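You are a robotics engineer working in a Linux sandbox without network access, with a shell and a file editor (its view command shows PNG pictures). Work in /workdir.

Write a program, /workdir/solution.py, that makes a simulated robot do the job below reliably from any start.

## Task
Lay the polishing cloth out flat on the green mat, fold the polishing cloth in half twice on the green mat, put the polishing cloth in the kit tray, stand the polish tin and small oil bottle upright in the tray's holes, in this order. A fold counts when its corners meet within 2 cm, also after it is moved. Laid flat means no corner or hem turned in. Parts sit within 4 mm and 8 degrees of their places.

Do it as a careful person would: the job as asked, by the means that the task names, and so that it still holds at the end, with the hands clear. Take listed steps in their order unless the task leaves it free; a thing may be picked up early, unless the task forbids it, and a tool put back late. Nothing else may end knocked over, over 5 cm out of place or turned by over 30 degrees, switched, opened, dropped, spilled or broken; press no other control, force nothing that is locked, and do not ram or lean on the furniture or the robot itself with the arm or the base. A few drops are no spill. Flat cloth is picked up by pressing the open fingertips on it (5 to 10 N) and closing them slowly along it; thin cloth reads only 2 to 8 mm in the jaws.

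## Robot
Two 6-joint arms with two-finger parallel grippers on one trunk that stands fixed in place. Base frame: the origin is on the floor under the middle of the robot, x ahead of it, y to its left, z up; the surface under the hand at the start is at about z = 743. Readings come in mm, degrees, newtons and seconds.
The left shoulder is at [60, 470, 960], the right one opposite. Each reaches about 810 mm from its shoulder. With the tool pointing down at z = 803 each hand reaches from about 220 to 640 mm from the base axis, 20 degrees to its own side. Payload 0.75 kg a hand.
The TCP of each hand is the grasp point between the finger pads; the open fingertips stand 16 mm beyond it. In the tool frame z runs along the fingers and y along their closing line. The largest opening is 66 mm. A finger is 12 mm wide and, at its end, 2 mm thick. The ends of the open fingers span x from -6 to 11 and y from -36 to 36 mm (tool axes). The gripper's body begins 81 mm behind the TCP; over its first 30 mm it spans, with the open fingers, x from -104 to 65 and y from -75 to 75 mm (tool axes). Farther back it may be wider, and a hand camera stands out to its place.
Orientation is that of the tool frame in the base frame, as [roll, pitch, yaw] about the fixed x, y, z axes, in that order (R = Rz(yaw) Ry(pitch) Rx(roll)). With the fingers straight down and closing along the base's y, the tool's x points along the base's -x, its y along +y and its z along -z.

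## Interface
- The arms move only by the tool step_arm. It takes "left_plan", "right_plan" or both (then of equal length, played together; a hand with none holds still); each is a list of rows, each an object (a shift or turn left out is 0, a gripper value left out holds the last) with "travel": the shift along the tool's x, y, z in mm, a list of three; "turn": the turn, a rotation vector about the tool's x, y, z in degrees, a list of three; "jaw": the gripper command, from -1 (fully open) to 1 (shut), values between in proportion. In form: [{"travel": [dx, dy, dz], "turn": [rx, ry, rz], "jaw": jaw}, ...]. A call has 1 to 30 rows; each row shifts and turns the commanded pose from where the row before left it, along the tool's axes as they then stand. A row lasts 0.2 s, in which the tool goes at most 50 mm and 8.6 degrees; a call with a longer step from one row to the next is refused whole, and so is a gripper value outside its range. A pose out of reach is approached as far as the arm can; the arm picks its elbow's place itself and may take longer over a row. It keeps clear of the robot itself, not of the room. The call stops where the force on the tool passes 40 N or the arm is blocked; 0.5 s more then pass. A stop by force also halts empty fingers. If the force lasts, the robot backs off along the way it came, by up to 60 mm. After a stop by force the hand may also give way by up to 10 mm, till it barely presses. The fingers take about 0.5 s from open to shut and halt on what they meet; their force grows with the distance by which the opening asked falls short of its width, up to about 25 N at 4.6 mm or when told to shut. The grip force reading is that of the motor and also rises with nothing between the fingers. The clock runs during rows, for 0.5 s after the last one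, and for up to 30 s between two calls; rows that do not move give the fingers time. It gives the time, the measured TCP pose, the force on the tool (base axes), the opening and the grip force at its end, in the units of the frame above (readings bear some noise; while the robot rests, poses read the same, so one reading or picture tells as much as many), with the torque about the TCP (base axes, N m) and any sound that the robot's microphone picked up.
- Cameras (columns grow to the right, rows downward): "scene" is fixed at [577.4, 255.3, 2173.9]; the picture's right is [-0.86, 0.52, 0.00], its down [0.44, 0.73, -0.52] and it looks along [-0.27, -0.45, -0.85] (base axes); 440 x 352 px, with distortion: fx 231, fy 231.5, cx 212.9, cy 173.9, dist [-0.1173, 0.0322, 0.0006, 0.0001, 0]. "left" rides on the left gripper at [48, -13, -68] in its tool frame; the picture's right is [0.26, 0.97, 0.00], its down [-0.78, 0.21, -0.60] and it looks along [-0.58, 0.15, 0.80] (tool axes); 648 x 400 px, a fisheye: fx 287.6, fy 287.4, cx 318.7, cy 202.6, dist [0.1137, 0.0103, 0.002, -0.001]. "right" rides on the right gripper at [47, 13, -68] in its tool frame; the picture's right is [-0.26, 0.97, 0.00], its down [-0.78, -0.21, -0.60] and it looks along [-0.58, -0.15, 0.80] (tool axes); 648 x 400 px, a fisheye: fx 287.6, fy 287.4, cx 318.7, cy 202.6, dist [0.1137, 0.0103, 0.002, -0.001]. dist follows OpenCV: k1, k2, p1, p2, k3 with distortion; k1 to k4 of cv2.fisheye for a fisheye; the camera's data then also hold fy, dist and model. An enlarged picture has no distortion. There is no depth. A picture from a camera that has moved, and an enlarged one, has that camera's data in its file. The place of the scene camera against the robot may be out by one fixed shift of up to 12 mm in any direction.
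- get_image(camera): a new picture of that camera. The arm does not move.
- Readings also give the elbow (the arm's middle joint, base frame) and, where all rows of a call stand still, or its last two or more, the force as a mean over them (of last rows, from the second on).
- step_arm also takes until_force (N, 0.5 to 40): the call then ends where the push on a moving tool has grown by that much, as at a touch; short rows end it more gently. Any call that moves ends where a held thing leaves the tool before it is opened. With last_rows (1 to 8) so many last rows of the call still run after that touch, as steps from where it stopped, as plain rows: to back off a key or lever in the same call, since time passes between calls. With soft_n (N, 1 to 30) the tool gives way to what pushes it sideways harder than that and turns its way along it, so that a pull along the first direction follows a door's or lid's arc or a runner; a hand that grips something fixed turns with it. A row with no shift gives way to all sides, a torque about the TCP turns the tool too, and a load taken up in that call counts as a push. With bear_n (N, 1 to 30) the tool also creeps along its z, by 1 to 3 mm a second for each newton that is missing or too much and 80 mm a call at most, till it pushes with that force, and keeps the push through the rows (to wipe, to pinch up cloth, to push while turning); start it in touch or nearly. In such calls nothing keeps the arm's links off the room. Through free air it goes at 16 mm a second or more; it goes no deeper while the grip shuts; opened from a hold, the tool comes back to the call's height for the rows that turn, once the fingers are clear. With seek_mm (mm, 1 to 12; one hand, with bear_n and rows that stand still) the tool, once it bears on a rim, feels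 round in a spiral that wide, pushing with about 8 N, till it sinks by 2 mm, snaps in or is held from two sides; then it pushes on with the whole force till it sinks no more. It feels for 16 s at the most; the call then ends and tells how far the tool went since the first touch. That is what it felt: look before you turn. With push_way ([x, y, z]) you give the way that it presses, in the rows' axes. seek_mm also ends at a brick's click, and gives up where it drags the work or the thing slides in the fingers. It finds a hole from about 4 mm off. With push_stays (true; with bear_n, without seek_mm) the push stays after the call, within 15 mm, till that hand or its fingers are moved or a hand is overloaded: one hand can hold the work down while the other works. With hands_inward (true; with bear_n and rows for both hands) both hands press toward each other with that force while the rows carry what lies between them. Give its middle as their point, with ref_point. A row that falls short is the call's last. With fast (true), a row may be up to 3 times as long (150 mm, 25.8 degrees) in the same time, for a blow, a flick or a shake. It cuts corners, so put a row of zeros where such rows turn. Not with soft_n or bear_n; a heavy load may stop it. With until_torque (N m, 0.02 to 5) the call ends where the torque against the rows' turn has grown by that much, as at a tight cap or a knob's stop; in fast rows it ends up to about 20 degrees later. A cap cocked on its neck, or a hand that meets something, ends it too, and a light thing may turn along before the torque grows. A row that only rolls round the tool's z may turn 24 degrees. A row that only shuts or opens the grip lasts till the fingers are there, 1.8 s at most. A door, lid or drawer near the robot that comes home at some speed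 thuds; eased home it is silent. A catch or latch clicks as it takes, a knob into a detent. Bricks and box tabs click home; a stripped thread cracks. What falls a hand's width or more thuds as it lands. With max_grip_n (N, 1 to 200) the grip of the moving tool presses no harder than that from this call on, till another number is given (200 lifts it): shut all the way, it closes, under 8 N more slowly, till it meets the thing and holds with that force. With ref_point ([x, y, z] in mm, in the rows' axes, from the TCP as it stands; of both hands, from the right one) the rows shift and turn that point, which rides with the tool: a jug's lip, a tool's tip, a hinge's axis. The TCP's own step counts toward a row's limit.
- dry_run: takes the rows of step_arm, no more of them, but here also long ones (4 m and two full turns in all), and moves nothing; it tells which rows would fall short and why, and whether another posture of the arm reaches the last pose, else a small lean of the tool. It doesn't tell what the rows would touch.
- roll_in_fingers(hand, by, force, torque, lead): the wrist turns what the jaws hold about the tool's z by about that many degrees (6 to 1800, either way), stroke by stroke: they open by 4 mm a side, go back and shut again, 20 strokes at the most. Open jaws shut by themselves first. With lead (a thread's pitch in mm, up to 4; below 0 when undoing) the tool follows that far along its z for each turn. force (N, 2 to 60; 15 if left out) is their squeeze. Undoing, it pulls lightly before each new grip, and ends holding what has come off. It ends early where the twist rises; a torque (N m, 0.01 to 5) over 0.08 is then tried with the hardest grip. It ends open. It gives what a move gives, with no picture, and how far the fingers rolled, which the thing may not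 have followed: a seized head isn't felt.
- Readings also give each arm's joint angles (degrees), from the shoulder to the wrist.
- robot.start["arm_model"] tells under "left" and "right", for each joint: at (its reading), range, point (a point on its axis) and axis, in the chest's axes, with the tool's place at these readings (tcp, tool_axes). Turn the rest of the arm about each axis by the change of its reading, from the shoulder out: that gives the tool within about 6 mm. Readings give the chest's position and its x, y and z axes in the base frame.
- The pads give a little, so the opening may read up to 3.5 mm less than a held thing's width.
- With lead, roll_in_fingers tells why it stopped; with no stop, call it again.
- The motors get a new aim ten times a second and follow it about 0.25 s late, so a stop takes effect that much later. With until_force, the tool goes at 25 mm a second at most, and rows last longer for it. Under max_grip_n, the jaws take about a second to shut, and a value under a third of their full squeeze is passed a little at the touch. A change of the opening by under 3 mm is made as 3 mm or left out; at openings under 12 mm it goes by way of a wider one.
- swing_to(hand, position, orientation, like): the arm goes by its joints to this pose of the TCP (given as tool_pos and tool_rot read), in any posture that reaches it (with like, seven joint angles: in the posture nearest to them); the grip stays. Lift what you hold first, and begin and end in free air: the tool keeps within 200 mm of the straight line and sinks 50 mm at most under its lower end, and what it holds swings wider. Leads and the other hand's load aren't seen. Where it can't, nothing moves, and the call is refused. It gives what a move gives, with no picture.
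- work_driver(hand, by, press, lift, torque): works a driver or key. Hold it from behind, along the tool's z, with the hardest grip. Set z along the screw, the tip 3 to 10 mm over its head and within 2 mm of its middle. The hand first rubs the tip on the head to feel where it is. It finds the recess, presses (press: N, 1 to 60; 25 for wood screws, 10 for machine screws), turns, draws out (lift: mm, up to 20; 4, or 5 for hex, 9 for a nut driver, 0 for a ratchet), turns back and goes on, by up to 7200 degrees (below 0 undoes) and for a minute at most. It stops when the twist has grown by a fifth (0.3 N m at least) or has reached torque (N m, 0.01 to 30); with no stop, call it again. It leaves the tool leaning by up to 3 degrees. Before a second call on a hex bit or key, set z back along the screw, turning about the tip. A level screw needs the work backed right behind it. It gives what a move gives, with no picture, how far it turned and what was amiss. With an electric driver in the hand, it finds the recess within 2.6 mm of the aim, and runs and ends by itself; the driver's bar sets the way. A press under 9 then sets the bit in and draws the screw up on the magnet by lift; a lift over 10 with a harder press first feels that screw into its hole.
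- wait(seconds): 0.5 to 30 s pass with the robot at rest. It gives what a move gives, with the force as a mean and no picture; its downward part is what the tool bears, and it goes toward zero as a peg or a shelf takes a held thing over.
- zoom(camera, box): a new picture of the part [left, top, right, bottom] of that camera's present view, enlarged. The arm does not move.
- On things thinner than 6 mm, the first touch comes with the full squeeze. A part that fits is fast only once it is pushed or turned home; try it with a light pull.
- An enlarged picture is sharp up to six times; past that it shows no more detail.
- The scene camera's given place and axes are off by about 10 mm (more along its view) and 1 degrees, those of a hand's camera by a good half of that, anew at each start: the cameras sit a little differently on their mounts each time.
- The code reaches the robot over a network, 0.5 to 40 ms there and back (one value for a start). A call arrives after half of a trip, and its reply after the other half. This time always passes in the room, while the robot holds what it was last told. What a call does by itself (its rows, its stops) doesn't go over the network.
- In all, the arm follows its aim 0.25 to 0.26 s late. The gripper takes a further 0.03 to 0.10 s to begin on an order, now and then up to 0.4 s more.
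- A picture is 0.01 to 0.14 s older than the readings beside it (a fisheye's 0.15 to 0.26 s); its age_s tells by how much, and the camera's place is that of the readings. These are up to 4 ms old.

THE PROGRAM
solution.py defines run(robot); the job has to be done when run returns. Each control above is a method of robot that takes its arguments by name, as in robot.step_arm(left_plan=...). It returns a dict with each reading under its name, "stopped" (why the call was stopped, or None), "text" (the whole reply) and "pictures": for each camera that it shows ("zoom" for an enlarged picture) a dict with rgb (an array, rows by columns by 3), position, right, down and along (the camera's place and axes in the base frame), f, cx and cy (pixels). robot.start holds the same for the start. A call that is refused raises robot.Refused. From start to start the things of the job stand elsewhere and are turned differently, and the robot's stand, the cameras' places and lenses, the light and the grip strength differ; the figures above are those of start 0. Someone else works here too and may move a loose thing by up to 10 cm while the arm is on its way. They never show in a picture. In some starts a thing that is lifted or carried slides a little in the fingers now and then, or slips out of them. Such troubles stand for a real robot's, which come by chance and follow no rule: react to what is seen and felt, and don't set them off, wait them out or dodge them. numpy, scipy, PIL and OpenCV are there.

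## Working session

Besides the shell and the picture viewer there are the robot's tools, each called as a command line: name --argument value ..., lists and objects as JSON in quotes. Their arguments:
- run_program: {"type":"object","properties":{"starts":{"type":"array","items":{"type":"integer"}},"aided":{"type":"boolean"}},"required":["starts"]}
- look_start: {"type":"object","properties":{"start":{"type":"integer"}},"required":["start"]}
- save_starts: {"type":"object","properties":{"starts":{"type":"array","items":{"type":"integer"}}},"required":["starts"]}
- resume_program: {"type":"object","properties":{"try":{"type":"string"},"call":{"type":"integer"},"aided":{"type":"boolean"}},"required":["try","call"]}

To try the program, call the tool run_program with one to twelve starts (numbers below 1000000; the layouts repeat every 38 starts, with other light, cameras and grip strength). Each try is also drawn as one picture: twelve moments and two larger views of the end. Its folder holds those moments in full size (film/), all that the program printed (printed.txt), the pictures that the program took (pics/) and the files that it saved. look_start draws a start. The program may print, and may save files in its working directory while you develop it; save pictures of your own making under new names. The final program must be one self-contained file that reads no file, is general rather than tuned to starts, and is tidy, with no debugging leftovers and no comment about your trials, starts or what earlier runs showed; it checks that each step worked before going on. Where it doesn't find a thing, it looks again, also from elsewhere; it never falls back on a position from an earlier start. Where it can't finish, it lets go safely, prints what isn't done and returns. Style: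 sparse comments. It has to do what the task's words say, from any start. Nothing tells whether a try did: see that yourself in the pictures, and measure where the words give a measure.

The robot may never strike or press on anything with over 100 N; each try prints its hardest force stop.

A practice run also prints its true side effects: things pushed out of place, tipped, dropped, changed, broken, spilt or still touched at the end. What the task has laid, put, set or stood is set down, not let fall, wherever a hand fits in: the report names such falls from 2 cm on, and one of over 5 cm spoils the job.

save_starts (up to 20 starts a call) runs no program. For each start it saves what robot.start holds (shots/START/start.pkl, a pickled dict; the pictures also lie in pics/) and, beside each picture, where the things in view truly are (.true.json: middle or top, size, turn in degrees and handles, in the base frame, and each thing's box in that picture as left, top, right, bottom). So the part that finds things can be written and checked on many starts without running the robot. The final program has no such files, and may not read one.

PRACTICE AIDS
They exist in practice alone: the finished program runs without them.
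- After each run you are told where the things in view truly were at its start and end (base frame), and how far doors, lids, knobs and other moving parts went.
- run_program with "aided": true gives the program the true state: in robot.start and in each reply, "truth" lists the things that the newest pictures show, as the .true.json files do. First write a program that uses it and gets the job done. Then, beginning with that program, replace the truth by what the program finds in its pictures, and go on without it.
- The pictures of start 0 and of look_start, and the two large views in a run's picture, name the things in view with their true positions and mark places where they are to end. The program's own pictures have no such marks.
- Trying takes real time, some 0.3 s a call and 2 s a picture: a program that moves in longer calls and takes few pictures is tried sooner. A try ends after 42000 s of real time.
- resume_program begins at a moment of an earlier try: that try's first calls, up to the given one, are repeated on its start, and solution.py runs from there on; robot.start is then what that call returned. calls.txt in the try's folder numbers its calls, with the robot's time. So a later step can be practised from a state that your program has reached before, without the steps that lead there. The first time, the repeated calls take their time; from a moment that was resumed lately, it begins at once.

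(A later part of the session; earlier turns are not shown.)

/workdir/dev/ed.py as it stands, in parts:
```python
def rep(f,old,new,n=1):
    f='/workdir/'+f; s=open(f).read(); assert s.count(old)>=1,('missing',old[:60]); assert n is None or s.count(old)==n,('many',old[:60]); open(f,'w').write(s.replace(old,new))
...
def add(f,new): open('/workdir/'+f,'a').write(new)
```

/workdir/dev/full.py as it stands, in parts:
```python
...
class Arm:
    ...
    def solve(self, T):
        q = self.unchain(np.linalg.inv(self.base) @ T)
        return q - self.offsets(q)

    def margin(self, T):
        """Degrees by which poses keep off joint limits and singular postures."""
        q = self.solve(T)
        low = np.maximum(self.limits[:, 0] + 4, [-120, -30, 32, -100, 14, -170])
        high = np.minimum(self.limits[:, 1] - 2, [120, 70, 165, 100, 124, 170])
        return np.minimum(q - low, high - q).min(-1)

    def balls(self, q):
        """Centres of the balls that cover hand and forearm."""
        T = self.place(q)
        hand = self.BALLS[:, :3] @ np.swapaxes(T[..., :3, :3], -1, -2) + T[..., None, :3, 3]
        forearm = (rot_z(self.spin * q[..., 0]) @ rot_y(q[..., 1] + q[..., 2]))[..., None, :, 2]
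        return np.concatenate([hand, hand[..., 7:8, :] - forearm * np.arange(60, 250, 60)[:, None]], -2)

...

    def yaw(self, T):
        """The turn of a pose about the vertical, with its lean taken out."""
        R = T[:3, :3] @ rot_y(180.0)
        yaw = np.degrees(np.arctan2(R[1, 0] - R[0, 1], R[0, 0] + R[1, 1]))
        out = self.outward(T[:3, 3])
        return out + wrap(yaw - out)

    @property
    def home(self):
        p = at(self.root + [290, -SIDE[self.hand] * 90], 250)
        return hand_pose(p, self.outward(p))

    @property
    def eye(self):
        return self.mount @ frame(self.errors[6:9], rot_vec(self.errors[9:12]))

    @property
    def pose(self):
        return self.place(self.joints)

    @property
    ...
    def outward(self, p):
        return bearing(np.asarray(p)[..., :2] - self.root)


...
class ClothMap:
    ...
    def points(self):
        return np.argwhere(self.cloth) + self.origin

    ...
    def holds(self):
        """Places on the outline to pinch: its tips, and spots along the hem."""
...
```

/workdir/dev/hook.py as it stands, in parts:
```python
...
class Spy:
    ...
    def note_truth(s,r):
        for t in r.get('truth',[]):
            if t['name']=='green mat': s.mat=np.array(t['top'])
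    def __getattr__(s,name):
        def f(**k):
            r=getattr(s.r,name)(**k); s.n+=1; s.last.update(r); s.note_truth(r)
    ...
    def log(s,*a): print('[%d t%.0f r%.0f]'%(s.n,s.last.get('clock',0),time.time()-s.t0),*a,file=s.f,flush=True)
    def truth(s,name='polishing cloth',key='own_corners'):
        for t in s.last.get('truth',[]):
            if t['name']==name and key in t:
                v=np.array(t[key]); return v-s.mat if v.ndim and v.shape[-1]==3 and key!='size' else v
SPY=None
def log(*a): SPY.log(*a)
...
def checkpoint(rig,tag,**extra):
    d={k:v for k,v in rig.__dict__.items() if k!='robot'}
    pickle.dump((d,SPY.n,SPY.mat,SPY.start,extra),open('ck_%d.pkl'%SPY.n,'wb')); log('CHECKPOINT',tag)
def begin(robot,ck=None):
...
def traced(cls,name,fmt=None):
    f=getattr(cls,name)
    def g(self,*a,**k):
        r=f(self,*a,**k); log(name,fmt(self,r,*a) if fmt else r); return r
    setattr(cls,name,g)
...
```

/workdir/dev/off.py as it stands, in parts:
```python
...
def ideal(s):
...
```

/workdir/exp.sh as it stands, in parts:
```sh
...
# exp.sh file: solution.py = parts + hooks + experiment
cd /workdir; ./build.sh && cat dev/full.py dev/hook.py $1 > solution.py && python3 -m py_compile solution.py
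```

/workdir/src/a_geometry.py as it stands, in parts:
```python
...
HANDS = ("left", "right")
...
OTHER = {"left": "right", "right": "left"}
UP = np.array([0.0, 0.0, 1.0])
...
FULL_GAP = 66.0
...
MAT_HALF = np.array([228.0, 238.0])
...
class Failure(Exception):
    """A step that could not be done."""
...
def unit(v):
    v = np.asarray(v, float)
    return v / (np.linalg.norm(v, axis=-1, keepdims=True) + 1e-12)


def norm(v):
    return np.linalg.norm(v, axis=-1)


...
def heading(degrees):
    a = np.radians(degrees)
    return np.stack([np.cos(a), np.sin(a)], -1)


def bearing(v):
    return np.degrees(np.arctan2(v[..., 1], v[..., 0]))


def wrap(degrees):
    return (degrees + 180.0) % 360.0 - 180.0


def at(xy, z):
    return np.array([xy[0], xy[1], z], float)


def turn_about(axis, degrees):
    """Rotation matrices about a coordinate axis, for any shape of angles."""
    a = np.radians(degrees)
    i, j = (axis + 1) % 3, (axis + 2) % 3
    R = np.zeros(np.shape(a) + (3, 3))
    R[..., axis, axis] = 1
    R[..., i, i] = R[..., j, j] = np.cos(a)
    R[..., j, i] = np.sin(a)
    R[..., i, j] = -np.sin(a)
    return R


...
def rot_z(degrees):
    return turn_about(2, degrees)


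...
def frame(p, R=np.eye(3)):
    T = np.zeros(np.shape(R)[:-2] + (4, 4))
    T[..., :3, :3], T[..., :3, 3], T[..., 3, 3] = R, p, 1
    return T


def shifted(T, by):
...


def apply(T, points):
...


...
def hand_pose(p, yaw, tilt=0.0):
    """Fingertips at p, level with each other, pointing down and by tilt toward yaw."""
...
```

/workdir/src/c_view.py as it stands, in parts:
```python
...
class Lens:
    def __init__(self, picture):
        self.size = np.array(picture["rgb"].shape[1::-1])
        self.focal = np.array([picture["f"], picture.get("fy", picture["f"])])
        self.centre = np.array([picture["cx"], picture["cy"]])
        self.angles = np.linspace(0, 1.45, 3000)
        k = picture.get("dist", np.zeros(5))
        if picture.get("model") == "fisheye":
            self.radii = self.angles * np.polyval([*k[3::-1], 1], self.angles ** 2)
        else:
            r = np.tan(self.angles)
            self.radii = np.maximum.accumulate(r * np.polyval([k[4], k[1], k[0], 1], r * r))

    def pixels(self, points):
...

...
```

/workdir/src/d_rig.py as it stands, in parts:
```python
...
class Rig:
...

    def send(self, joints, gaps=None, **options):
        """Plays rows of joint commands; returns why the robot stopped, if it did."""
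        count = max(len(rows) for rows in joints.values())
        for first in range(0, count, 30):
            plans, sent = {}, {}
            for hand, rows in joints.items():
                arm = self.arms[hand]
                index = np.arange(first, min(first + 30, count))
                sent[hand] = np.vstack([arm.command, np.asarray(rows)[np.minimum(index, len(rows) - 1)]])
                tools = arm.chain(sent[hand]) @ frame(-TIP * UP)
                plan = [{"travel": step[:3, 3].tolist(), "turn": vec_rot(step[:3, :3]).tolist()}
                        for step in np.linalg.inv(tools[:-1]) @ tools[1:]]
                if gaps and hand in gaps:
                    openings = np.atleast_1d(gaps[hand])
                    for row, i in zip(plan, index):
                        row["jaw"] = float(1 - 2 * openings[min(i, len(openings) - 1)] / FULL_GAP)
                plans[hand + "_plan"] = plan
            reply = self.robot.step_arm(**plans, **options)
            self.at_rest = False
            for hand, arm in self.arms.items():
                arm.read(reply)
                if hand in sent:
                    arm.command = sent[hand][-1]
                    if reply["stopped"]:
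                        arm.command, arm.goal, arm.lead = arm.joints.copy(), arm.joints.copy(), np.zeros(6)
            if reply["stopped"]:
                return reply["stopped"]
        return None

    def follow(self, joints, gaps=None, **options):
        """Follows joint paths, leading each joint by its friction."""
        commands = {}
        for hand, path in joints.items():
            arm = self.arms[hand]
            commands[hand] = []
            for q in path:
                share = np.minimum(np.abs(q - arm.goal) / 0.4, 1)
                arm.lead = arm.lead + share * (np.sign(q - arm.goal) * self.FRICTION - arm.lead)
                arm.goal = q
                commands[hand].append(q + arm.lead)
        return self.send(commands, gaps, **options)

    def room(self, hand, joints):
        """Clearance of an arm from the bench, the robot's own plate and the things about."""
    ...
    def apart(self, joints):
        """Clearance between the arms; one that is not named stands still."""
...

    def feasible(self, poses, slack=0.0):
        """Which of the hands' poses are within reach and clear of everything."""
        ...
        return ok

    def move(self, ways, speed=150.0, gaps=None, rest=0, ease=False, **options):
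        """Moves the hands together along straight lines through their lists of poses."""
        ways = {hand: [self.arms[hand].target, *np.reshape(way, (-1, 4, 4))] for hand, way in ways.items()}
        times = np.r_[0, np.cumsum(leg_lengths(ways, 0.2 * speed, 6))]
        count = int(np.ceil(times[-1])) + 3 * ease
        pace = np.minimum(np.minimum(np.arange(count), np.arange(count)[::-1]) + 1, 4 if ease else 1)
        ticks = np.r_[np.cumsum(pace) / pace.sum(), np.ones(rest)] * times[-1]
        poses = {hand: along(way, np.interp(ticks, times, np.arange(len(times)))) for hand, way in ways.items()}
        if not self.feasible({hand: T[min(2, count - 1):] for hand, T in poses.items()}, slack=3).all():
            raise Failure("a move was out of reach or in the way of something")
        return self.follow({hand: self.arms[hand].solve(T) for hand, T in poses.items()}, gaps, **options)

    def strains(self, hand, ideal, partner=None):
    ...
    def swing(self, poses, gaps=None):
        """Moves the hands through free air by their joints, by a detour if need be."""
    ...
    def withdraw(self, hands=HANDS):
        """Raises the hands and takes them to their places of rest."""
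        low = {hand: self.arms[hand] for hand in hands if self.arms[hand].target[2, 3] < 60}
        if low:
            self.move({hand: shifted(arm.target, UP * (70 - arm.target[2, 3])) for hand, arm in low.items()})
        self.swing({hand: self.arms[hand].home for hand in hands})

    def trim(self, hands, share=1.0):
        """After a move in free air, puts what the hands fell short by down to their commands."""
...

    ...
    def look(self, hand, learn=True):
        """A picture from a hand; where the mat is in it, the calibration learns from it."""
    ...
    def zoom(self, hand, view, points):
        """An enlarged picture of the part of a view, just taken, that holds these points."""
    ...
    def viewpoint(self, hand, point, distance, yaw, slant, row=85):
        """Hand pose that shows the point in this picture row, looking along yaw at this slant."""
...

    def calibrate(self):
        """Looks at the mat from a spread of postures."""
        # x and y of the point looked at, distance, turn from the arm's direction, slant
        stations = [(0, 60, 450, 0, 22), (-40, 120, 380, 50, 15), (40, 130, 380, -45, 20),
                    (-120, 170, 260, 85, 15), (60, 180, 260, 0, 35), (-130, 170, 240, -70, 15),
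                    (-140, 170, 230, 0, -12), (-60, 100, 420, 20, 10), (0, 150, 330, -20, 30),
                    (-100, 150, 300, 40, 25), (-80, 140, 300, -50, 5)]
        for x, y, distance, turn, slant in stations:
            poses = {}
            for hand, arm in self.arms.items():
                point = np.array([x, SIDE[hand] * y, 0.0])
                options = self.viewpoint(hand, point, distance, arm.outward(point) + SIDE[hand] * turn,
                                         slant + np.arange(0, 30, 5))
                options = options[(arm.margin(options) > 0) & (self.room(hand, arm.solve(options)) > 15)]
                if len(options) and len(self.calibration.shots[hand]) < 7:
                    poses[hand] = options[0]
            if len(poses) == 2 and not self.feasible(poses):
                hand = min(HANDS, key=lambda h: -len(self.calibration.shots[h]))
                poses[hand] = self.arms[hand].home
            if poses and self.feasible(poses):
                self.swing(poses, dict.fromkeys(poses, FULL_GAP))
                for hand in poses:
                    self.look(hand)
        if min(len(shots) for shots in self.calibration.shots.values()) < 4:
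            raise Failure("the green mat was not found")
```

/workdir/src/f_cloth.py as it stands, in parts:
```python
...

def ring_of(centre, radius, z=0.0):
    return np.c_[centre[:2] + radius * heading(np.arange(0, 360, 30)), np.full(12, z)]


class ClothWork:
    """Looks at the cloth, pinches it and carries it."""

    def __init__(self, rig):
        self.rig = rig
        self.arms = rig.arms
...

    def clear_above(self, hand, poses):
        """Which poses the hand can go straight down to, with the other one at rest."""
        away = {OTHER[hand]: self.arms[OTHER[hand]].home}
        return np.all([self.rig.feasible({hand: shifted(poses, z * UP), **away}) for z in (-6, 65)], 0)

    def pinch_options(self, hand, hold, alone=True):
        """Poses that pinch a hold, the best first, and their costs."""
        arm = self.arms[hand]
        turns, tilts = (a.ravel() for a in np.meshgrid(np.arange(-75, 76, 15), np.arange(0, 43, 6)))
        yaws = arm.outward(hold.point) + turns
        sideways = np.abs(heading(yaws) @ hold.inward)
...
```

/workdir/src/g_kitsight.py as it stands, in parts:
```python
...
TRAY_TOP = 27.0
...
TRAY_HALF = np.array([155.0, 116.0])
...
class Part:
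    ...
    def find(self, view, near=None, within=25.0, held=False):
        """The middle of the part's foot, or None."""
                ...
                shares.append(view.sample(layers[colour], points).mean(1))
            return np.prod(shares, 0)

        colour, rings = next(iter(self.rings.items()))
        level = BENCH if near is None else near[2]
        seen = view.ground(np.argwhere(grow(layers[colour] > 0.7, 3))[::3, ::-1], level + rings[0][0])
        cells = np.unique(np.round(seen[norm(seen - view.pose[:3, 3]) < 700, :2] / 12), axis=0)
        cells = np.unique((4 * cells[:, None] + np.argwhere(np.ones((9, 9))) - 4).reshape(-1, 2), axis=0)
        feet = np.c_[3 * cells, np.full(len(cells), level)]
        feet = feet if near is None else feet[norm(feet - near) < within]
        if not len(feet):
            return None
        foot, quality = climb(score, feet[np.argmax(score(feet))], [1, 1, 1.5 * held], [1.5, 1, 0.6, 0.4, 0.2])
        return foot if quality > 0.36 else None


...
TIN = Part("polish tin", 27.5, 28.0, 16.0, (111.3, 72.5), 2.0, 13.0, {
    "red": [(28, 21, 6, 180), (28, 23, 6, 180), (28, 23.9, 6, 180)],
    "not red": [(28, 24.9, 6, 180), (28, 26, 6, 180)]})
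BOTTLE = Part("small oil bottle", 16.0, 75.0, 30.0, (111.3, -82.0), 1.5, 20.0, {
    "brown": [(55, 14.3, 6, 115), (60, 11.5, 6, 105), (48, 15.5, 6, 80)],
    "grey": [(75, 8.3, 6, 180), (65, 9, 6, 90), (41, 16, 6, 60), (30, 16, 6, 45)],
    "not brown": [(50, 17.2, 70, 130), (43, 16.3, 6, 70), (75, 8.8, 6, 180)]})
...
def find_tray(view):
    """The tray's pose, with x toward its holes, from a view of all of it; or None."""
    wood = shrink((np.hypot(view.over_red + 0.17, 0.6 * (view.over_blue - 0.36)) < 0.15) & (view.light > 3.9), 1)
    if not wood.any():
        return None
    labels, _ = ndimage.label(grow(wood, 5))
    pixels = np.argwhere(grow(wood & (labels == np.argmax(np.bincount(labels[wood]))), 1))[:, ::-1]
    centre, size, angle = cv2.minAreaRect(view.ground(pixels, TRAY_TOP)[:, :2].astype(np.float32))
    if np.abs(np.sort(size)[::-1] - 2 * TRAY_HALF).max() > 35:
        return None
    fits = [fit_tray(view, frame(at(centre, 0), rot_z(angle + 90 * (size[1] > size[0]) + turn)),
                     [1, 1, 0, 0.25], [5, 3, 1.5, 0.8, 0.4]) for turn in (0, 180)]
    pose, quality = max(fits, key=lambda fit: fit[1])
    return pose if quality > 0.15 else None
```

```bash
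cd /workdir; cat > src/h_kit.py <<'P'
# ---------------------------------------------------------------- packing the tin and the bottle

class KitWork:
    """Finds the tray and the parts, and stands the parts in their holes."""

    # where to look, in turn: middle and half size
    AREAS = [((0, 310), (230, 60)), ((0, -370), (200, 130)), ((0, 0), (230, 230)), ((-130, 330), (130, 130)),
             ((150, 330), (150, 130)), ((-80, -420), (170, 200)), ((100, -420), (220, 200)), ((300, 0), (90, 300))]

    def __init__(self, rig):
        self.rig = rig
        self.arms = rig.arms
        self.feet = {}
        self.tray = None
        self.relay = at(np.clip(rig.front - [70, 0], 60 - MAT_HALF, MAT_HALF - 60), 0)

    def views(self, areas):
        for centre, half in areas:
            hand = min(HANDS, key=lambda h: norm(self.arms[h].root - centre[:2]))
            self.rig.withdraw([OTHER[hand]])
            view = self.rig.inspect(hand, box_of(centre, half))
            if view:
                yield view

    def note(self, part, foot):
        self.feet[part] = foot
        self.rig.things[part.name] = (foot[:2], np.full(2, part.radius), foot[2] + part.height)

    def locate(self, *parts):
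        """Looks for the parts where they were last seen, then all over the bench."""
        missing = list(parts)
        for view in self.views([(self.feet[part], (110, 110)) for part in parts if part in self.feet] + self.AREAS):
            for part in missing[:]:
                foot = part.find(view)
                if foot is not None:
                    self.note(part, foot)
                    missing.remove(part)
            if not missing:
                return
        raise Failure(f"the {missing[0].name} was not found standing on the bench")

    def locate_tray(self):
        last = [] if self.tray is None else [(self.tray[:2, 3], self.rig.things["tray"][1] + 15)]
        for view in self.views(last + sorted(self.AREAS, key=lambda area: area[0][1] >= 0)):
            self.tray = find_tray(view)
            if self.tray is not None:
                self.rig.things["tray"] = (self.tray[:2, 3], np.abs(self.tray[:2, :2]) @ TRAY_HALF, TRAY_TOP)
                return
        raise Failure("the kit tray was not found")

    def grip_poses(self, hand, part, goal):
        """Hand poses that hold the part where it stands and with its foot at goal; or None."""
        arm, rise = self.arms[hand], part.grip * UP
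        turns, tilts = (a.ravel() for a in np.meshgrid(np.arange(-120, 121, 15), np.arange(0, 41, 5)))
        picks = hand_pose(self.feet[part] + rise, arm.outward(self.feet[part]) + turns, tilts)
        drops = hand_pose(goal + rise, arm.outward(goal), tilts)
        self.rig.things.pop(part.name)
        ok = self.rig.clear_above(hand, picks) & self.rig.clear_above(hand, drops)
        cost = tilts / 10 + (turns / 70) ** 2 - np.minimum(self.rig.room(hand, arm.solve(picks)), 45) / 8
        self.note(part, self.feet[part])
        best = np.argmin(cost + 99 * ~ok)
        return (picks[best], drops[best]) if ok[best] else None

    def grasp(self, hand, part, pose):
        """Grips the part; returns its foot's place in the hand, or None."""
        rig, arm = self.rig, self.arms[hand]
        over = shifted(pose, (part.height - part.grip + 14) * UP)
        rig.swing({hand: shifted(over, 45 * UP)}, {hand: FULL_GAP})
        rig.settle(hand, over, 3)
        foot = part.find(rig.look(hand, learn=False), self.feet[part], 15)
        if foot is None:
            return None
        rig.things.pop(part.name)
        rig.settle(hand, shifted(over, foot - self.feet[part]), 1.2)
        if rig.move({hand: shifted(pose, foot - self.feet[part])}, 50, close=True):
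            return None
        rig.move({hand: arm.target}, gaps={hand: np.r_[2 * part.radius + np.array([8, 4, 0, -10])]}, rest=5, close=True)
        return apply(np.linalg.inv(arm.pose), foot) if self.holding(hand, part) else None

    def holding(self, hand, part):
        return abs(self.arms[hand].gap - 2 * part.radius + 1.5) < 5

    def carry(self, hand, part, inhand, pose):
        """Carries the part just clear of everything till the hand is 12 mm above this pose."""
        rig, first = self.rig, self.arms[hand].target
        start, end = apply(first, inhand), apply(pose, inhand)
        ways = []
        for via in [(start + end) / 2, *ring_of(start, 80), *ring_of(end, 80)]:
            feet = np.vstack([np.linspace(a, b, int(norm(b - a) / 15) + 2) for a, b in ((start, via), (via, end))])
            tops = [top * (norm(np.maximum(np.abs(feet[:, :2] - centre) - half, 0)) < part.radius + 12)
                    for centre, half, top in rig.things.values()]
            feet[:, 2] = ndimage.maximum_filter1d(np.max(tops, 0), 3) + 12
            run = np.r_[0, np.cumsum(norm(np.diff(feet, axis=0)))]
            turns = rot_z(wrap(bearing(pose[:, 1]) - bearing(first[:, 1])) * np.clip((run - 50) / max(run[-1] - 90, 1), 0, 1))
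            poses = frame(feet, turns @ first[:3, :3]) @ frame(-inhand)
            ways.append((feet[:, 2].sum() + 20 * feet[:, 2].max() + 1e4 * (~rig.feasible({hand: poses})).sum(), poses))
        stopped = rig.move({hand: min(ways, key=lambda way: way[0])[1]}, 110, ease=True)
        self.feet[part] = apply(self.arms[hand].pose, inhand)
        return not stopped and self.holding(hand, part)

    def set_down(self, hand, part, inhand, pose):
        """Stands the held part on the mat, where both hands reach it."""
        if not self.carry(hand, part, inhand, pose):
            return False
        self.rig.move({hand: shifted(pose, 7 * UP)}, 30)
        self.rig.trim([hand])
        self.rig.move({hand: shifted(pose, -1.5 * UP)}, 20)
        self.feet[part] = at(apply(self.arms[hand].pose, inhand), 0)
        return True

    def insert(self, hand, part, inhand):
        """Lowers the part from just above its hole into it; tells whether it went down."""
        rig, arm = self.rig, self.arms[hand]
        for attempt in range(4):
            view = rig.look(hand, learn=False)
            foot = part.find(view, apply(arm.pose, inhand), 15, held=True)
            tray, quality = fit_tray(view, self.tray, [1, 1, 0, 0], [1.5, 0.8, 0.4, 0.2])
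            if quality < 0.1 or not self.holding(hand, part):
                return False
            inhand = inhand if foot is None else apply(np.linalg.inv(arm.pose), foot)
            rim = shifted(arm.target, apply(tray, part.hole) - apply(arm.target, inhand))
            rig.settle(hand, shifted(rim, 5 * UP), 0.7)
            rig.move({hand: shifted(rim, -7 * UP)}, 20, close=True)
            if arm.pose[2, 3] > rim[2, 3] - 3.5 and attempt:
                rig.seek(hand)
            if arm.pose[2, 3] < rim[2, 3] - 3.5:
                rig.move({hand: shifted(rim, -(part.depth + 2) * UP)}, 20, close=True)
                if arm.pose[2, 3] < rim[2, 3] - part.depth + 5:
                    return True
            rig.move({hand: shifted(rim, 12 * UP)}, 40, close=True)
        return False

    def let_go(self, hand, part):
        pose = self.arms[hand].target
        self.rig.move({hand: pose}, gaps={hand: [2 * part.radius + 1, 2 * part.radius + 7, FULL_GAP]}, rest=3, close=True)
        self.rig.move({hand: shifted(pose, (part.height - part.grip + 35) * UP)}, 70, ease=True, close=True)
        self.rig.trim([hand])
        self.note(part, self.feet[part])

    def seated(self, part, view):
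        """Whether the view shows the part on the floor of its hole."""
        tray, _ = fit_tray(view, self.tray, [1, 1, 0, 0], [1.5, 0.8, 0.4])
        seat = apply(tray, part.hole) - part.depth * UP
        foot = part.find(view, seat)
        return foot is not None and norm(foot - seat) < part.play + 2

    def stow(self, part):
        """Stands the part in its hole, by way of the mat if the tray's hand cannot reach it."""
        self.locate(part)
        for _ in range(8):
            packer = min(HANDS, key=lambda h: norm(self.arms[h].root - self.tray[:2, 3]))
            hand = packer if self.grip_poses(packer, part, self.relay) else OTHER[packer]
            if hand == packer:
                self.locate_tray()
            hole = apply(self.tray, part.hole)
            poses = self.grip_poses(hand, part, hole if hand == packer else self.relay)
            if poses is None:
                raise Failure(f"the {part.name} is out of reach")
            self.rig.withdraw([OTHER[hand]])
            inhand = self.grasp(hand, part, poses[0])
            placed = inhand is not None
            if placed and hand == packer:
                placed = self.carry(hand, part, inhand, poses[1])
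                if placed and self.insert(hand, part, inhand):
                    self.feet[part] = hole - part.depth * UP
                elif placed:
                    turn = rot_z(self.arms[hand].outward(self.relay) - self.arms[hand].outward(hole))
                    placed = self.set_down(hand, part, inhand, frame(self.relay + part.grip * UP, turn @ poses[1][:3, :3]))
            elif placed:
                placed = self.set_down(hand, part, inhand, poses[1])
            self.let_go(hand, part)
            view = self.rig.look(hand, learn=False)
            self.rig.withdraw([hand])
            if self.seated(part, view):
                return
            if not placed:
                self.locate(part)
        raise Failure(f"the {part.name} could not be stood in its hole")
P
cd dev; python3 - <<'P'
from ed import *
rep('src/c_view.py','''np.array([picture["cx"], picture["cy"]])''','''np.array([picture["cx"], picture["cy"]]) - 0.5''')
rep('src/f_cloth.py','''def ring_of(centre, radius, z=0.0):
    return np.c_[centre[:2] + radius * heading(np.arange(0, 360, 30)), np.full(12, z)]


''','')
rep('src/a_geometry.py','''def turn_about(''','''def ring_of(centre, radius, z=0.0):
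    return np.c_[centre[:2] + radius * heading(np.arange(0, 360, 30)), np.full(12, z)]


def box_of(centre, half):
    return np.array([at(centre[:2] + np.multiply(half, k), 0) for k in itertools.product((-1, 0, 1), repeat=2)])


def turn_about(''')
rep('src/g_kitsight.py','''        feet = np.c_[3 * cells, np.full(len(cells), level)]
''','''        feet = np.c_[3 * cells, np.where((near is None) & (np.abs(3 * cells) < MAT_HALF).all(1), 0, level)]
''')
rep('src/g_kitsight.py','quality > 0.15 else','quality > 0.4 else')
rep('src/d_rig.py','''    def move(self, ways, speed=150.0, gaps=None, rest=0, ease=False, **options):
        """Moves the hands together along straight lines through their lists of poses."""
''','''    def clear_above(self, hand, poses):
        """Which poses the hand can go straight down to, with the other one at rest."""
        away = {OTHER[hand]: self.arms[OTHER[hand]].home}
        return np.all([self.feasible({hand: shifted(poses, z * UP), **away}) for z in (-2, 65)], 0)

    def move(self, ways, speed=150.0, gaps=None, rest=0, ease=False, close=False):
        """Moves the hands together along straight lines through their lists of poses.

        A close move is a short one that is meant to come near things."""
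''')
rep('src/d_rig.py','''        if not self.feasible({hand: T[min''','''        if not close and not self.feasible({hand: T[min''')
rep('src/d_rig.py','''for hand, T in poses.items()}, gaps, **options)
''','''for hand, T in poses.items()}, gaps)

    def settle(self, hand, pose, tolerance):
        """Comes down to a pose aslant, so that the joints' friction repeats, till the hand is there."""
        arm = self.arms[hand]
        for _ in range(4):
            self.move({hand: [shifted(pose, at(6 * heading(arm.outward(pose[:3, 3]) + 90), 14)), pose]}, 45, close=True)
            self.trim([hand])
            if norm((arm.pose - pose)[:2, 3]) < tolerance:
                return

    def seek(self, hand):
        """Lets the robot feel for a hole with what the hand holds."""
        arm = self.arms[hand]
        self.send({hand: [arm.command] * 3}, bear_n=6, seek_mm=5)
        arm.command, arm.goal = arm.joints.copy(), arm.joints.copy()
''')
rep('src/d_rig.py','''        self.swing({hand: self.arms[hand].home for hand in hands})
''','''        away = {hand: self.arms[hand].home for hand in hands if not np.allclose(self.arms[hand].target, self.arms[hand].home, atol=1)}
        if away:
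            self.swing(away)
''')
rep('src/d_rig.py','''    def calibrate(self):''','''    def hidden(self, hand, poses, points, joints):
        """For each pose, the share of the points that its camera misses, with the other arm at joints."""
        arm, other, lens = self.arms[hand], self.arms[OTHER[hand]], self.lenses[hand]
        eyes = (poses @ arm.eye)[:, None, :3, 3]
        sights = unit(points - eyes)
        rays = sights @ poses[:, :3, :3]
        outside = (np.abs(lens.pixels(rays @ arm.eye[:3, :3]) - lens.size / 2) > lens.size / 2 - 6).any(-1)
        jaws = arm.eye[:3, 3] + rays * ((np.sign(rays[..., 1:2]) * 32 - arm.eye[1, 3]) / rays[..., 1:2])
        fingers = (jaws[..., 2] < 3) & (np.abs(jaws[..., 0]) < 12 - 0.25 * jaws[..., 2])
        plate = apply(arm.base, self.PLATE_EDGE) - eyes
        ledge = sights[..., 0] * plate[..., 2] / sights[..., 2] < plate[..., 0]
        limbs = (norm(np.cross(other.balls(joints) - eyes[:, :, None], sights[:, :, None])) < other.RADII).any(-1)
        return (outside | fingers | ledge | limbs).mean(1)

    def lookout(self, hand, points, turn=0.0, partner=None):
        """A near and steep pose from which the hand sees the points, with the other hand at partner."""
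        arm, other = self.arms[hand], self.arms[OTHER[hand]]
        centre = (points.min(0) + points.max(0)) / 2
        turns, slants, distances = (a.ravel() for a in np.mgrid[-45:46:15, 16:65:6, 220:561:40])
        poses = np.vstack([self.viewpoint(hand, centre, distances[:, None], arm.outward(centre) + turn + turns, slants, row)
                           for row in (90, 115, 140)])
        cost = np.tile(slants + 0.3 * np.abs(turns) + distances / 10, 3)
        partner = other.target if partner is None else partner
        joints = {hand: arm.solve(poses), other.hand: other.solve(partner)}
        ok = (arm.margin(poses) > 1) & (self.room(hand, joints[hand]) > 25) & (self.apart(joints) > 35)
        if not ok.any():
            return None
        return poses[ok][np.argmin(cost[ok] + 250 * self.hidden(hand, poses[ok], points, joints[other.hand]))]

    def inspect(self, hand, points, turn=0.0):
        """Takes a hand to where it sees the points; returns an enlarged view of them, or None."""
        pose = self.lookout(hand, points, turn)
        if pose is None:
            return None
        self.swing({hand: pose}, {hand: FULL_GAP})
        return self.zoom(hand, self.look(hand), np.vstack([ring_of(p, 20, z) for p in points for z in (0, 60)]))

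    def calibrate(self):''')
rep('src/d_rig.py','''    def send(self''','''    @property
    def front(self):
        """The spot before the robot where both hands work best."""
        return (self.arms["left"].root + self.arms["right"].root) / 2 + [370, 0]

    def send(self''')
rep('src/d_rig.py','def follow(self, joints, gaps=None, **options):','def follow(self, joints, gaps=None):')
rep('src/d_rig.py','self.send(commands, gaps, **options)','self.send(commands, gaps)')
rep('dev/hook.py',"""            if t['name']=='green mat': s.mat=np.array(t['top'])
""","""            if t['name']=='green mat': s.mat=np.array(t['top'])
            if t['name']=='kit tray' and 'top' in t and s.mat is None: s.mat=np.array(t['top'])+[79,385,-2]
""")
add('dev/hook.py','''_cl=climb; QS=[0]
def climb(*a): r=_cl(*a); QS.append(round(float(r[1]),2)); return r
def tf(part):
    t=SPY.truth(part.name,'centre'); return None if t is None else (t-[0,0,part.height/2],SPY.truth(part.name,'tilt'))
traced(Part,'find',lambda s,r,*a:(s.name,r,QS[-1],tf(s)))
_ft=fit_tray
def fit_tray(*a): r=_ft(*a); log('tray',r[0][:2,3],'%.1f q%.2f'%(bearing(r[0][:2,0]),r[1])); return r
traced(Rig,'settle',lambda s,r,h,T,*a:(s.arms[h].pose-T)[:3,3])
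traced(Rig,'seek',lambda s,r,h:(s.arms[h].pose[:3,3],SPY.last['text'][:300]))
for _n in('grasp','carry','set_down','insert'): traced(KitWork,_n,lambda s,r,h,*a:(h,r,s.arms[h].gap,s.arms[h].pose[:3,3],s.arms[h].force))
traced(KitWork,'seated')
''')
P
cat > e13.py <<'P'
@guarded
def run(robot):
    rig=begin(robot); rig.calibrate(); K=KitWork(rig); K.locate(TIN,BOTTLE); K.locate_tray()
    t=[t for t in SPY.start['truth'] if t['name']=='polishing cloth'][0]; C=np.array(t['corners']+t['own_corners']+[t['centre']])-SPY.mat
    C=np.vstack([(a+b)/2 for a in C for b in C])[:,:2]; G=np.argwhere(np.ones((39,41)))*10-[190,200]
    far=np.maximum(*[norm(G-a.root) for a in rig.arms.values()]); d=norm(G[:,None]-C).min(1)
    K.relay=at(G[np.argmax(np.minimum(d,85)-np.maximum(far-570,0)*.5-99*(G[:,0]+SPY.mat[0]<300)-far*.01)],0); log('relay',K.relay)
    checkpoint(rig,'k',K={k:v for k,v in K.__dict__.items() if k in('tray','relay')})
    K.stow(TIN); K.stow(BOTTLE); print('done')
P
cd ..; ./exp.sh dev/e13.py; cd dev; cat > t27.py <<'P'
from off import *
for s in (0,18,26):
    rig=ideal(s); K=KitWork(rig)
    for c,hf in K.AREAS:
        h=min(HANDS,key=lambda h:norm(rig.arms[h].root-c)); t=time.time(); P=box_of(c,hf); T=rig.lookout(h,P); e=(T@rig.arms[h].eye)[:3,3]
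        print(s,h,c,e.astype(int),rig.hidden(h,T[None],P,rig.arms[OTHER[h]].goal),'%.2f'%(time.time()-t))
P
python3 t27.py
```

```text
0 left (0, 310) [-123  470  500] [0.] 0.05
0 right (0, -370) [-137 -359  480] [0.] 0.04
0 right (0, 0) [-162 -169  441] [0.11] 0.04
0 left (-130, 330) [-253  357  442] [0.] 0.04
0 left (150, 330) [-22 330 426] [0.] 0.04
0 right (-80, -420) [-174 -486  403] [0.11] 0.04
0 right (100, -420) [   3 -483  403] [0.11] 0.04
0 right (300, 0) [-27 -97 166] [0.] 0.03
18 left (0, 310) [-20 367 211] [0.11] 0.04
18 right (0, -370) [-137 -378  480] [0.] 0.04
18 right (0, 0) [-166 -137  406] [0.11] 0.04
18 left (-130, 330) [-229  388  403] [0.] 0.04
18 left (150, 330) [-65 342 406] [0.] 0.04
18 right (-80, -420) [-157 -490  365] [0.11] 0.04
18 right (100, -420) [  -7 -305  389] [0.11] 0.04
18 right (300, 0) [  7 -62 233] [0.] 0.03
26 left (0, 310) [-105  221  480] [0.] 0.04
26 right (0, -370) [ -96 -483  519] [0.] 0.04
26 left (0, 0) [-118   69  480] [0.11] 0.04
26 left (-130, 330) [-187  348  211] [0.33] 0.03
26 left (150, 330) [ 23 332 442] [0.] 0.04
26 right (-80, -420) [-136 -441  211] [0.22] 0.03
26 right (100, -420) [   8 -490  403] [0.11] 0.04
26 left (300, 0) [107  -6 229] [0.] 0.03
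```

run_program --starts '[3,17,18,33]' --aided true

```text
start 3: the program ran to its end; ended at 178 s after 128 calls; force stops 0; side effects: none; picture: runs/025_start3/film.png
truly, at the start (base frame, mm): polishing cloth middle [380.0, 110.0, 761.0], its own corners [[317.0, 189.0, 744.0], [388.0, 115.0, 744.0], [488.0, 10.0, 744.0], [319.0, 130.0, 748.0]], 21% lying open; green mat top [443.0, 131.0, 743.0], turned -90.0 degrees; kit tray top [364.0, -254.0, 745.0], turned -90.0 degrees; polish tin middle [497.0, 422.0, 754.0], turned 90.0 degrees; small oil bottle middle [262.0, 423.0, 777.0], turned -114.0 degrees; kit tray middle [403.0, -254.0, 755.0], turned -90.0 degrees
truly, at the end (base frame, mm): polishing cloth middle [351.0, -78.0, 758.0], its own corners [[214.0, -16.0, 744.0], [342.0, -52.0, 744.0], [491.0, -17.0, 744.0], [295.0, -107.0, 746.0]], 24% lying open; green mat top [443.0, 131.0, 743.0], turned -90.0 degrees; kit tray top [363.0, -254.0, 745.0], turned -90.0 degrees; polish tin middle [514.0, -182.0, 770.0], turned 8.0 degrees; small oil bottle middle [514.0, -336.0, 793.0], turned 166.0 degrees; kit tray middle [402.0, -254.0, 755.0], turned -90.0 degrees; teal dowel middle [352.0, -599.0, 783.0], turned -90.0 degrees; teal dowel middle [390.0, -599.0, 783.0], turned -90.0 degrees; teal dowel middle [428.0, -599.0, 783.0], turned -90.0 degrees; teal dowel middle [466.0, -599.0, 783.0], turned -90.0 degrees; dowel holder middle [428.0, -599.0, 751.0], turned -90.0 degrees; teal dowel middle [504.0, -599.0, 783.0], turned -90.0 degrees
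done

start 17: the program ran to its end; ended at 217 s after 145 calls; force stops 0; side effects: none; picture: runs/025_start17/film.png
truly, at the start (base frame, mm): polishing cloth middle [359.0, 29.0, 757.0], its own corners [[271.0, 90.0, 744.0], [368.0, 48.0, 744.0], [486.0, -24.0, 744.0], [282.0, -4.0, 744.0]], 27% lying open; green mat top [393.0, 81.0, 743.0], turned -90.0 degrees; kit tray top [314.0, -304.0, 745.0], turned -90.0 degrees; polish tin middle [233.0, 395.0, 754.0], turned 146.0 degrees; small oil bottle middle [429.0, 389.0, 777.0], turned -173.0 degrees; kit tray middle [353.0, -304.0, 755.0], turned -90.0 degrees
truly, at the end (base frame, mm): polishing cloth middle [362.0, -214.0, 769.0], its own corners [[252.0, -263.0, 747.0], [348.0, -296.0, 746.0], [363.0, -175.0, 741.0], [380.0, -288.0, 758.0]], 26% lying open; green mat top [393.0, 81.0, 743.0], turned -90.0 degrees; kit tray top [314.0, -304.0, 745.0], turned -90.0 degrees; polish tin middle [465.0, -232.0, 770.0], turned 171.0 degrees; small oil bottle middle [463.0, -387.0, 793.0], turned 70.0 degrees; kit tray middle [353.0, -304.0, 755.0], turned -90.0 degrees; teal dowel middle [340.0, -649.0, 783.0], turned -90.0 degrees; teal dowel middle [378.0, -649.0, 783.0], turned -90.0 degrees; teal dowel middle [302.0, -649.0, 783.0], turned -90.0 degrees; teal dowel middle [416.0, -649.0, 783.0], turned -90.0 degrees; teal dowel middle [454.0, -649.0, 783.0], turned -90.0 degrees; dowel holder middle [378.0, -649.0, 751.0], turned -90.0 degrees
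done

start 18: the program ran to its end; ended at 209 s after 151 calls; force stops 0; side effects: none; picture: runs/025_start18/film.png
truly, at the start (base frame, mm): polishing cloth middle [522.0, -119.0, 756.0], its own corners [[451.0, -15.0, 744.0], [534.0, -125.0, 744.0], [637.0, -224.0, 744.0], [450.0, -128.0, 744.0]], 28% lying open; green mat top [543.0, -69.0, 743.0], turned -90.0 degrees; kit tray top [464.0, -454.0, 745.0], turned -90.0 degrees; polish tin middle [521.0, 280.0, 754.0], turned -161.0 degrees; small oil bottle middle [559.0, 208.0, 777.0], turned 171.0 degrees; four-slot shelf middle [533.0, 630.0, 746.0], turned -90.0 degrees; three-slot shelf middle [623.0, 630.0, 746.0], turned -90.0 degrees; kit tray middle [503.0, -454.0, 755.0], turned -90.0 degrees; sample fob middle [704.0, 616.0, 760.0], turned -90.0 degrees; sample fob middle [704.0, 569.0, 760.0], turned -90.0 degrees; sample holder middle [728.0, 640.0, 748.0], turned -90.0 degrees; red sample disc middle [752.0, 639.0, 773.0], turned -90.0 degrees; yellow sample disc middle [752.0, 581.0, 773.0], turned -90.0 degrees
truly, at the end (base frame, mm): polishing cloth middle [529.0, -126.0, 756.0], its own corners [[451.0, -15.0, 744.0], [534.0, -126.0, 744.0], [641.0, -223.0, 744.0], [528.0, -241.0, 745.0]], 25% lying open; green mat top [543.0, -69.0, 743.0], turned -90.0 degrees; kit tray top [462.0, -453.0, 745.0], turned -91.0 degrees; polish tin middle [612.0, -382.0, 770.0], turned 130.0 degrees; small oil bottle middle [611.0, -536.0, 793.0], turned 76.0 degrees; kit tray middle [501.0, -454.0, 755.0], turned -91.0 degrees; four-slot shelf middle [533.0, 630.0, 746.0], turned -90.0 degrees
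done

start 33: the program ran to its end; ended at 461 s after 332 calls; force stops 0; side effects: none; picture: runs/025_start33/film.png
truly, at the start (base frame, mm): polishing cloth middle [529.0, -24.0, 760.0], its own corners [[473.0, 58.0, 744.0], [532.0, -32.0, 744.0], [652.0, -108.0, 744.0], [449.0, -8.0, 744.0]], 22% lying open; green mat top [493.0, -19.0, 743.0], turned -90.0 degrees; kit tray top [414.0, -404.0, 745.0], turned -90.0 degrees; polish tin middle [364.0, 288.0, 754.0], turned 152.0 degrees; small oil bottle middle [664.0, 299.0, 777.0], turned 10.0 degrees; four-slot shelf middle [483.0, 680.0, 746.0], turned -90.0 degrees; three-slot shelf middle [573.0, 680.0, 746.0], turned -90.0 degrees; sample fob middle [654.0, 666.0, 760.0], turned -90.0 degrees; sample fob middle [654.0, 619.0, 760.0], turned -90.0 degrees; kit tray middle [453.0, -404.0, 755.0], turned -90.0 degrees
truly, at the end (base frame, mm): polishing cloth middle [529.0, -24.0, 760.0], its own corners [[473.0, 58.0, 744.0], [532.0, -32.0, 744.0], [652.0, -108.0, 744.0], [449.0, -8.0, 744.0]], 22% lying open; green mat top [493.0, -19.0, 743.0], turned -90.0 degrees; kit tray top [402.0, -399.0, 745.0], turned -94.0 degrees; polish tin middle [556.0, -338.0, 770.0], turned 75.0 degrees; small oil bottle middle [545.0, -491.0, 793.0], turned -105.0 degrees; kit tray middle [441.0, -402.0, 755.0], turned -94.0 degrees; four-slot shelf middle [483.0, 680.0, 746.0], turned -90.0 degrees; teal dowel middle [402.0, -749.0, 783.0], turned -90.0 degrees; teal dowel middle [440.0, -749.0, 783.0], turned -90.0 degrees; teal dowel middle [478.0, -749.0, 783.0], turned -90.0 degrees
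done
```

```bash
cd /workdir/runs; cut -c1-170 025_start17/log.txt; for s in 3 18 33; do echo == $s; tail -n 4 025_start$s/log.txt | cut -c1-200; done
```

```text
[33 t42 r38] find ('polish tin', array([-159.4,  314.4,   -3. ]), 0.75, (array([-160.,  314.,   -3.]), array(0)))
[33 t42 r38] find ('small oil bottle', array([ 36.9, 309.2,  -3. ]), 0.65, (array([ 36. , 308. ,  -3.5]), array(0)))
[38 t47 r42] tray [ -39.8 -384.4] 0.0 q0.63
[38 t47 r42] tray [ -39.8 -384.4] -180.0 q0.34
[38 t47 r42] relay [ -90. -200.    0.]
[38 t47 r42] CHECKPOINT k
[43 t52 r47] find ('polish tin', array([-159.2,  313.9,   -3. ]), 0.79, (array([-160.,  314.,   -3.]), array(0)))
[45 t59 r52] settle [-1.1 -0.9  0.4]
[47 t60 r53] find ('polish tin', array([-159.2,  315.6,   -3. ]), 0.71, (array([-160.,  314.,   -3.]), array(0)))
[48 t62 r54] settle [ 0.3 -0.1 -0.6]
[50 t65 r56] grasp ('left', array([10.1,  0.6, 12.7]), 54.1, array([-161.4,  314.7,   13. ]), array([-2.1,  0.6,  2.9]))
[51 t71 r70] carry ('left', True, 54.1, array([ -90.9, -192.8,   17.1]), array([-3.4, 10.3,  2.5]))
[53 t73 r72] set_down ('left', True, 54.1, array([ -89.6, -200.7,   16.1]), array([-3. ,  9.8,  5.4]))
[58 t82 r79] tray [ -41.3 -384. ] 0.0 q0.18
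[58 t82 r79] find ('polish tin', None, 0.18, (array([ -89., -200.,    0.]), array(0)))
[58 t82 r79] seated False
[62 t86 r83] tray [ -42.  -382.8] 179.9 q0.30
[62 t86 r83] tray [ -41.6 -382.8] -0.1 q0.54
[64 t91 r86] settle [-0.4  0.5 -0.3]
[66 t92 r88] find ('polish tin', array([ -89.4, -200.6,    0. ]), 0.84, (array([ -89., -200.,    0.]), array(0)))
[67 t93 r89] settle [ 0. -1.  1.]
[69 t96 r91] grasp ('right', array([ 0.2,  0.4, 14.4]), 54.1, array([ -88.9, -200.4,   14.4]), array([-0.6,  0.1,  2.1]))
[70 t100 r99] carry ('right', True, 54.1, array([  68.1, -307.3,   46.7]), array([ 5.4,  4.4, -4.2]))
[72 t101 r101] find ('polish tin', array([  67.3, -307.3,   33.2]), 0.93, (array([  67., -308.,   32.]), array(1)))
[72 t101 r101] tray [ -39.2 -384.1] -0.1 q0.21
[74 t104 r104] settle [0.3 0.1 0.7]
[76 t106 r106] insert ('right', True, 54.1, array([  72.9, -312.8,   27.6]), array([0.2, 1.1, 5.2]))
[81 t113 r113] tray [ -39.3 -383.9] -0.1 q0.29
[81 t113 r113] find ('polish tin', array([  72.2, -312.2,   14. ]), 0.92, (array([  72., -313.,   13.]), array(0)))
[81 t113 r113] seated True
[85 t116 r116] find ('small oil bottle', array([ 36.9, 309. ,  -3. ]), 0.71, (array([ 36. , 308. ,  -3.5]), array(0)))
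[87 t120 r118] settle [ 0.9 -1.8  0. ]
[89 t121 r120] find ('small oil bottle', array([ 35.8, 309.4,  -3. ]), 0.62, (array([ 36. , 308. ,  -3.5]), array(0)))
[90 t122 r121] settle [-0.2 -0.5 -0.6]
[92 t126 r124] grasp ('left', array([ 8.3,  1.1, 29.3]), 30.2, array([ 36. , 308.2,  27.4]), array([ 0.8, -0.3,  1.8]))
[93 t132 r140] carry ('left', True, 30.2, array([ -87.9, -193.1,   33.6]), array([-5.2, 14. ,  0.9]))
[95 t134 r151] set_down ('left', True, 30.2, array([ -85.9, -201. ,   32.9]), array([-2.6,  9.2,  7.4]))
[100 t144 r174] tray [ -42.  -383.9] -0.1 q0.23
[100 t144 r174] find ('small oil bottle', None, 0.23, (array([ -82. , -200. ,    2.5]), array(2)))
[100 t144 r174] seated False
[104 t148 r178] tray [ -40.  -383.6] 0.0 q0.56
[104 t148 r178] tray [ -40.4 -383.6] -180.0 q0.32
[106 t153 r181] settle [ 1.2 -0.2 -1.1]
[108 t154 r182] find ('small oil bottle', array([ -81.9, -198.4,    0. ]), 0.4, (array([ -82. , -200. ,    2.5]), array(2)))
[109 t155 r183] settle [-0.2  0.7  0.6]
[111 t164 r227] grasp ('right', array([-2.6,  1.5, 28.5]), 31.5, array([ -81.3, -201.1,   28.5]), array([-0. ,  0.1,  2.4]))
[112 t169 r252] carry ('right', True, 31.4, array([  67.9, -462.9,   66.6]), array([-6.7, -0.3,  1.2]))
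[114 t170 r260] find ('small oil bottle', array([  68.8, -462.2,   38.1]), 0.56, (array([  66. , -463. ,   40.5]), array(1)))
[114 t170 r260] tray [ -41.8 -378.4] 0.0 q0.06
[114 t170 r260] insert ('right', False, 31.4, array([  67.9, -462.9,   66.6]), array([-6.6, -0.3,  0.1]))
[115 t174 r286] carry ('right', True, 31.5, array([ -89. , -203.6,   38.8]), array([-3.5, -6.6,  0.1]))
[117 t176 r295] set_down ('right', True, 31.5, array([ -88.4, -198.1,   29.6]), array([-0.7,  0.7,  2.1]))
[122 t184 r305] tray [ -40.  -385.4] 0.0 q0.08
[122 t184 r305] find ('small oil bottle', None, 0.08, (array([ -92. , -196. ,   -0.5]), array(0)))
[122 t184 r305] seated False
[126 t187 r310] tray [ -39.9 -384.7] 0.0 q0.49
[126 t187 r310] tray [ -40.3 -385.1] -180.0 q0.27
[128 t192 r313] settle [1.  0.2 0.1]
[130 t193 r314] find ('small oil bottle', array([ -91.9, -196.3,    0. ]), 0.51, (array([ -92. , -196. ,   -0.5]), array(0)))
[131 t195 r315] settle [-0.9 -0.1 -0.3]
[133 t199 r321] grasp ('right', array([-2.4,  0.8, 27.9]), 30.2, array([ -92.3, -198.6,   27.9]), array([-0.4,  0.1,  2.5]))
[134 t203 r334] carry ('right', True, 30.2, array([  69.4, -462.2,   65.4]), array([-6.5, -1.5,  0.5]))
[136 t204 r337] find ('small oil bottle', array([  72.4, -461.8,   34.7]), 0.63, (array([  71. , -462. ,   37.5]), array(1)))
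[136 t204 r337] tray [ -39.1 -384.3] 0.0 q0.22
[138 t207 r339] settle [-0.5  0.1 -0.7]
[140 t210 r343] insert ('right', True, 30.2, array([  69.6, -467.7,   40.6]), array([-1.3, -0.2, 13.2]))
[145 t217 r349] tray [ -39.1 -385.1] 0.0 q0.24
[145 t217 r349] find ('small oil bottle', array([  73.1, -467.1,    7. ]), 0.55, (array([  70. , -468. ,   12.5]), array(0)))
[145 t217 r349] seated True
== 3
[123 t170 r234] insert ('right', True, 30.1, array([  67.5, -466.4,   41.8]), array([-1.8,  0.7, 10.4]))
[128 t178 r240] tray [ -43.3 -384.5] 0.2 q0.38
[128 t178 r240] find ('small oil bottle', array([  69.6, -466.5,    7. ]), 0.56, (array([  71. , -467. ,   12.5]), array(0)))
[128 t178 r240] seated True
== 18
[146 t200 r187] insert ('right', True, 30.7, array([  67.4, -466.4,   41.9]), array([-1.6,  0.8,  8.9]))
[151 t209 r195] tray [ -41.2 -383.9] 0.3 q0.17
[151 t209 r195] find ('small oil bottle', array([  70.5, -466.3,    7. ]), 0.49, (array([  68. , -467. ,   12.5]), array(0)))
[151 t209 r195] seated True
== 33
[327 t453 r442] insert ('right', True, 29.9, array([  48.8, -472.7,   45.8]), array([-1.3,  0.6,  9.7]))
[332 t461 r447] tray [ -51.8 -382.5] -3.7 q0.24
[332 t461 r448] find ('small oil bottle', array([  54. , -473.1,    7. ]), 0.45, (array([  52. , -472. ,   12.5]), array(0)))
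[332 t461 r448] seated True
```

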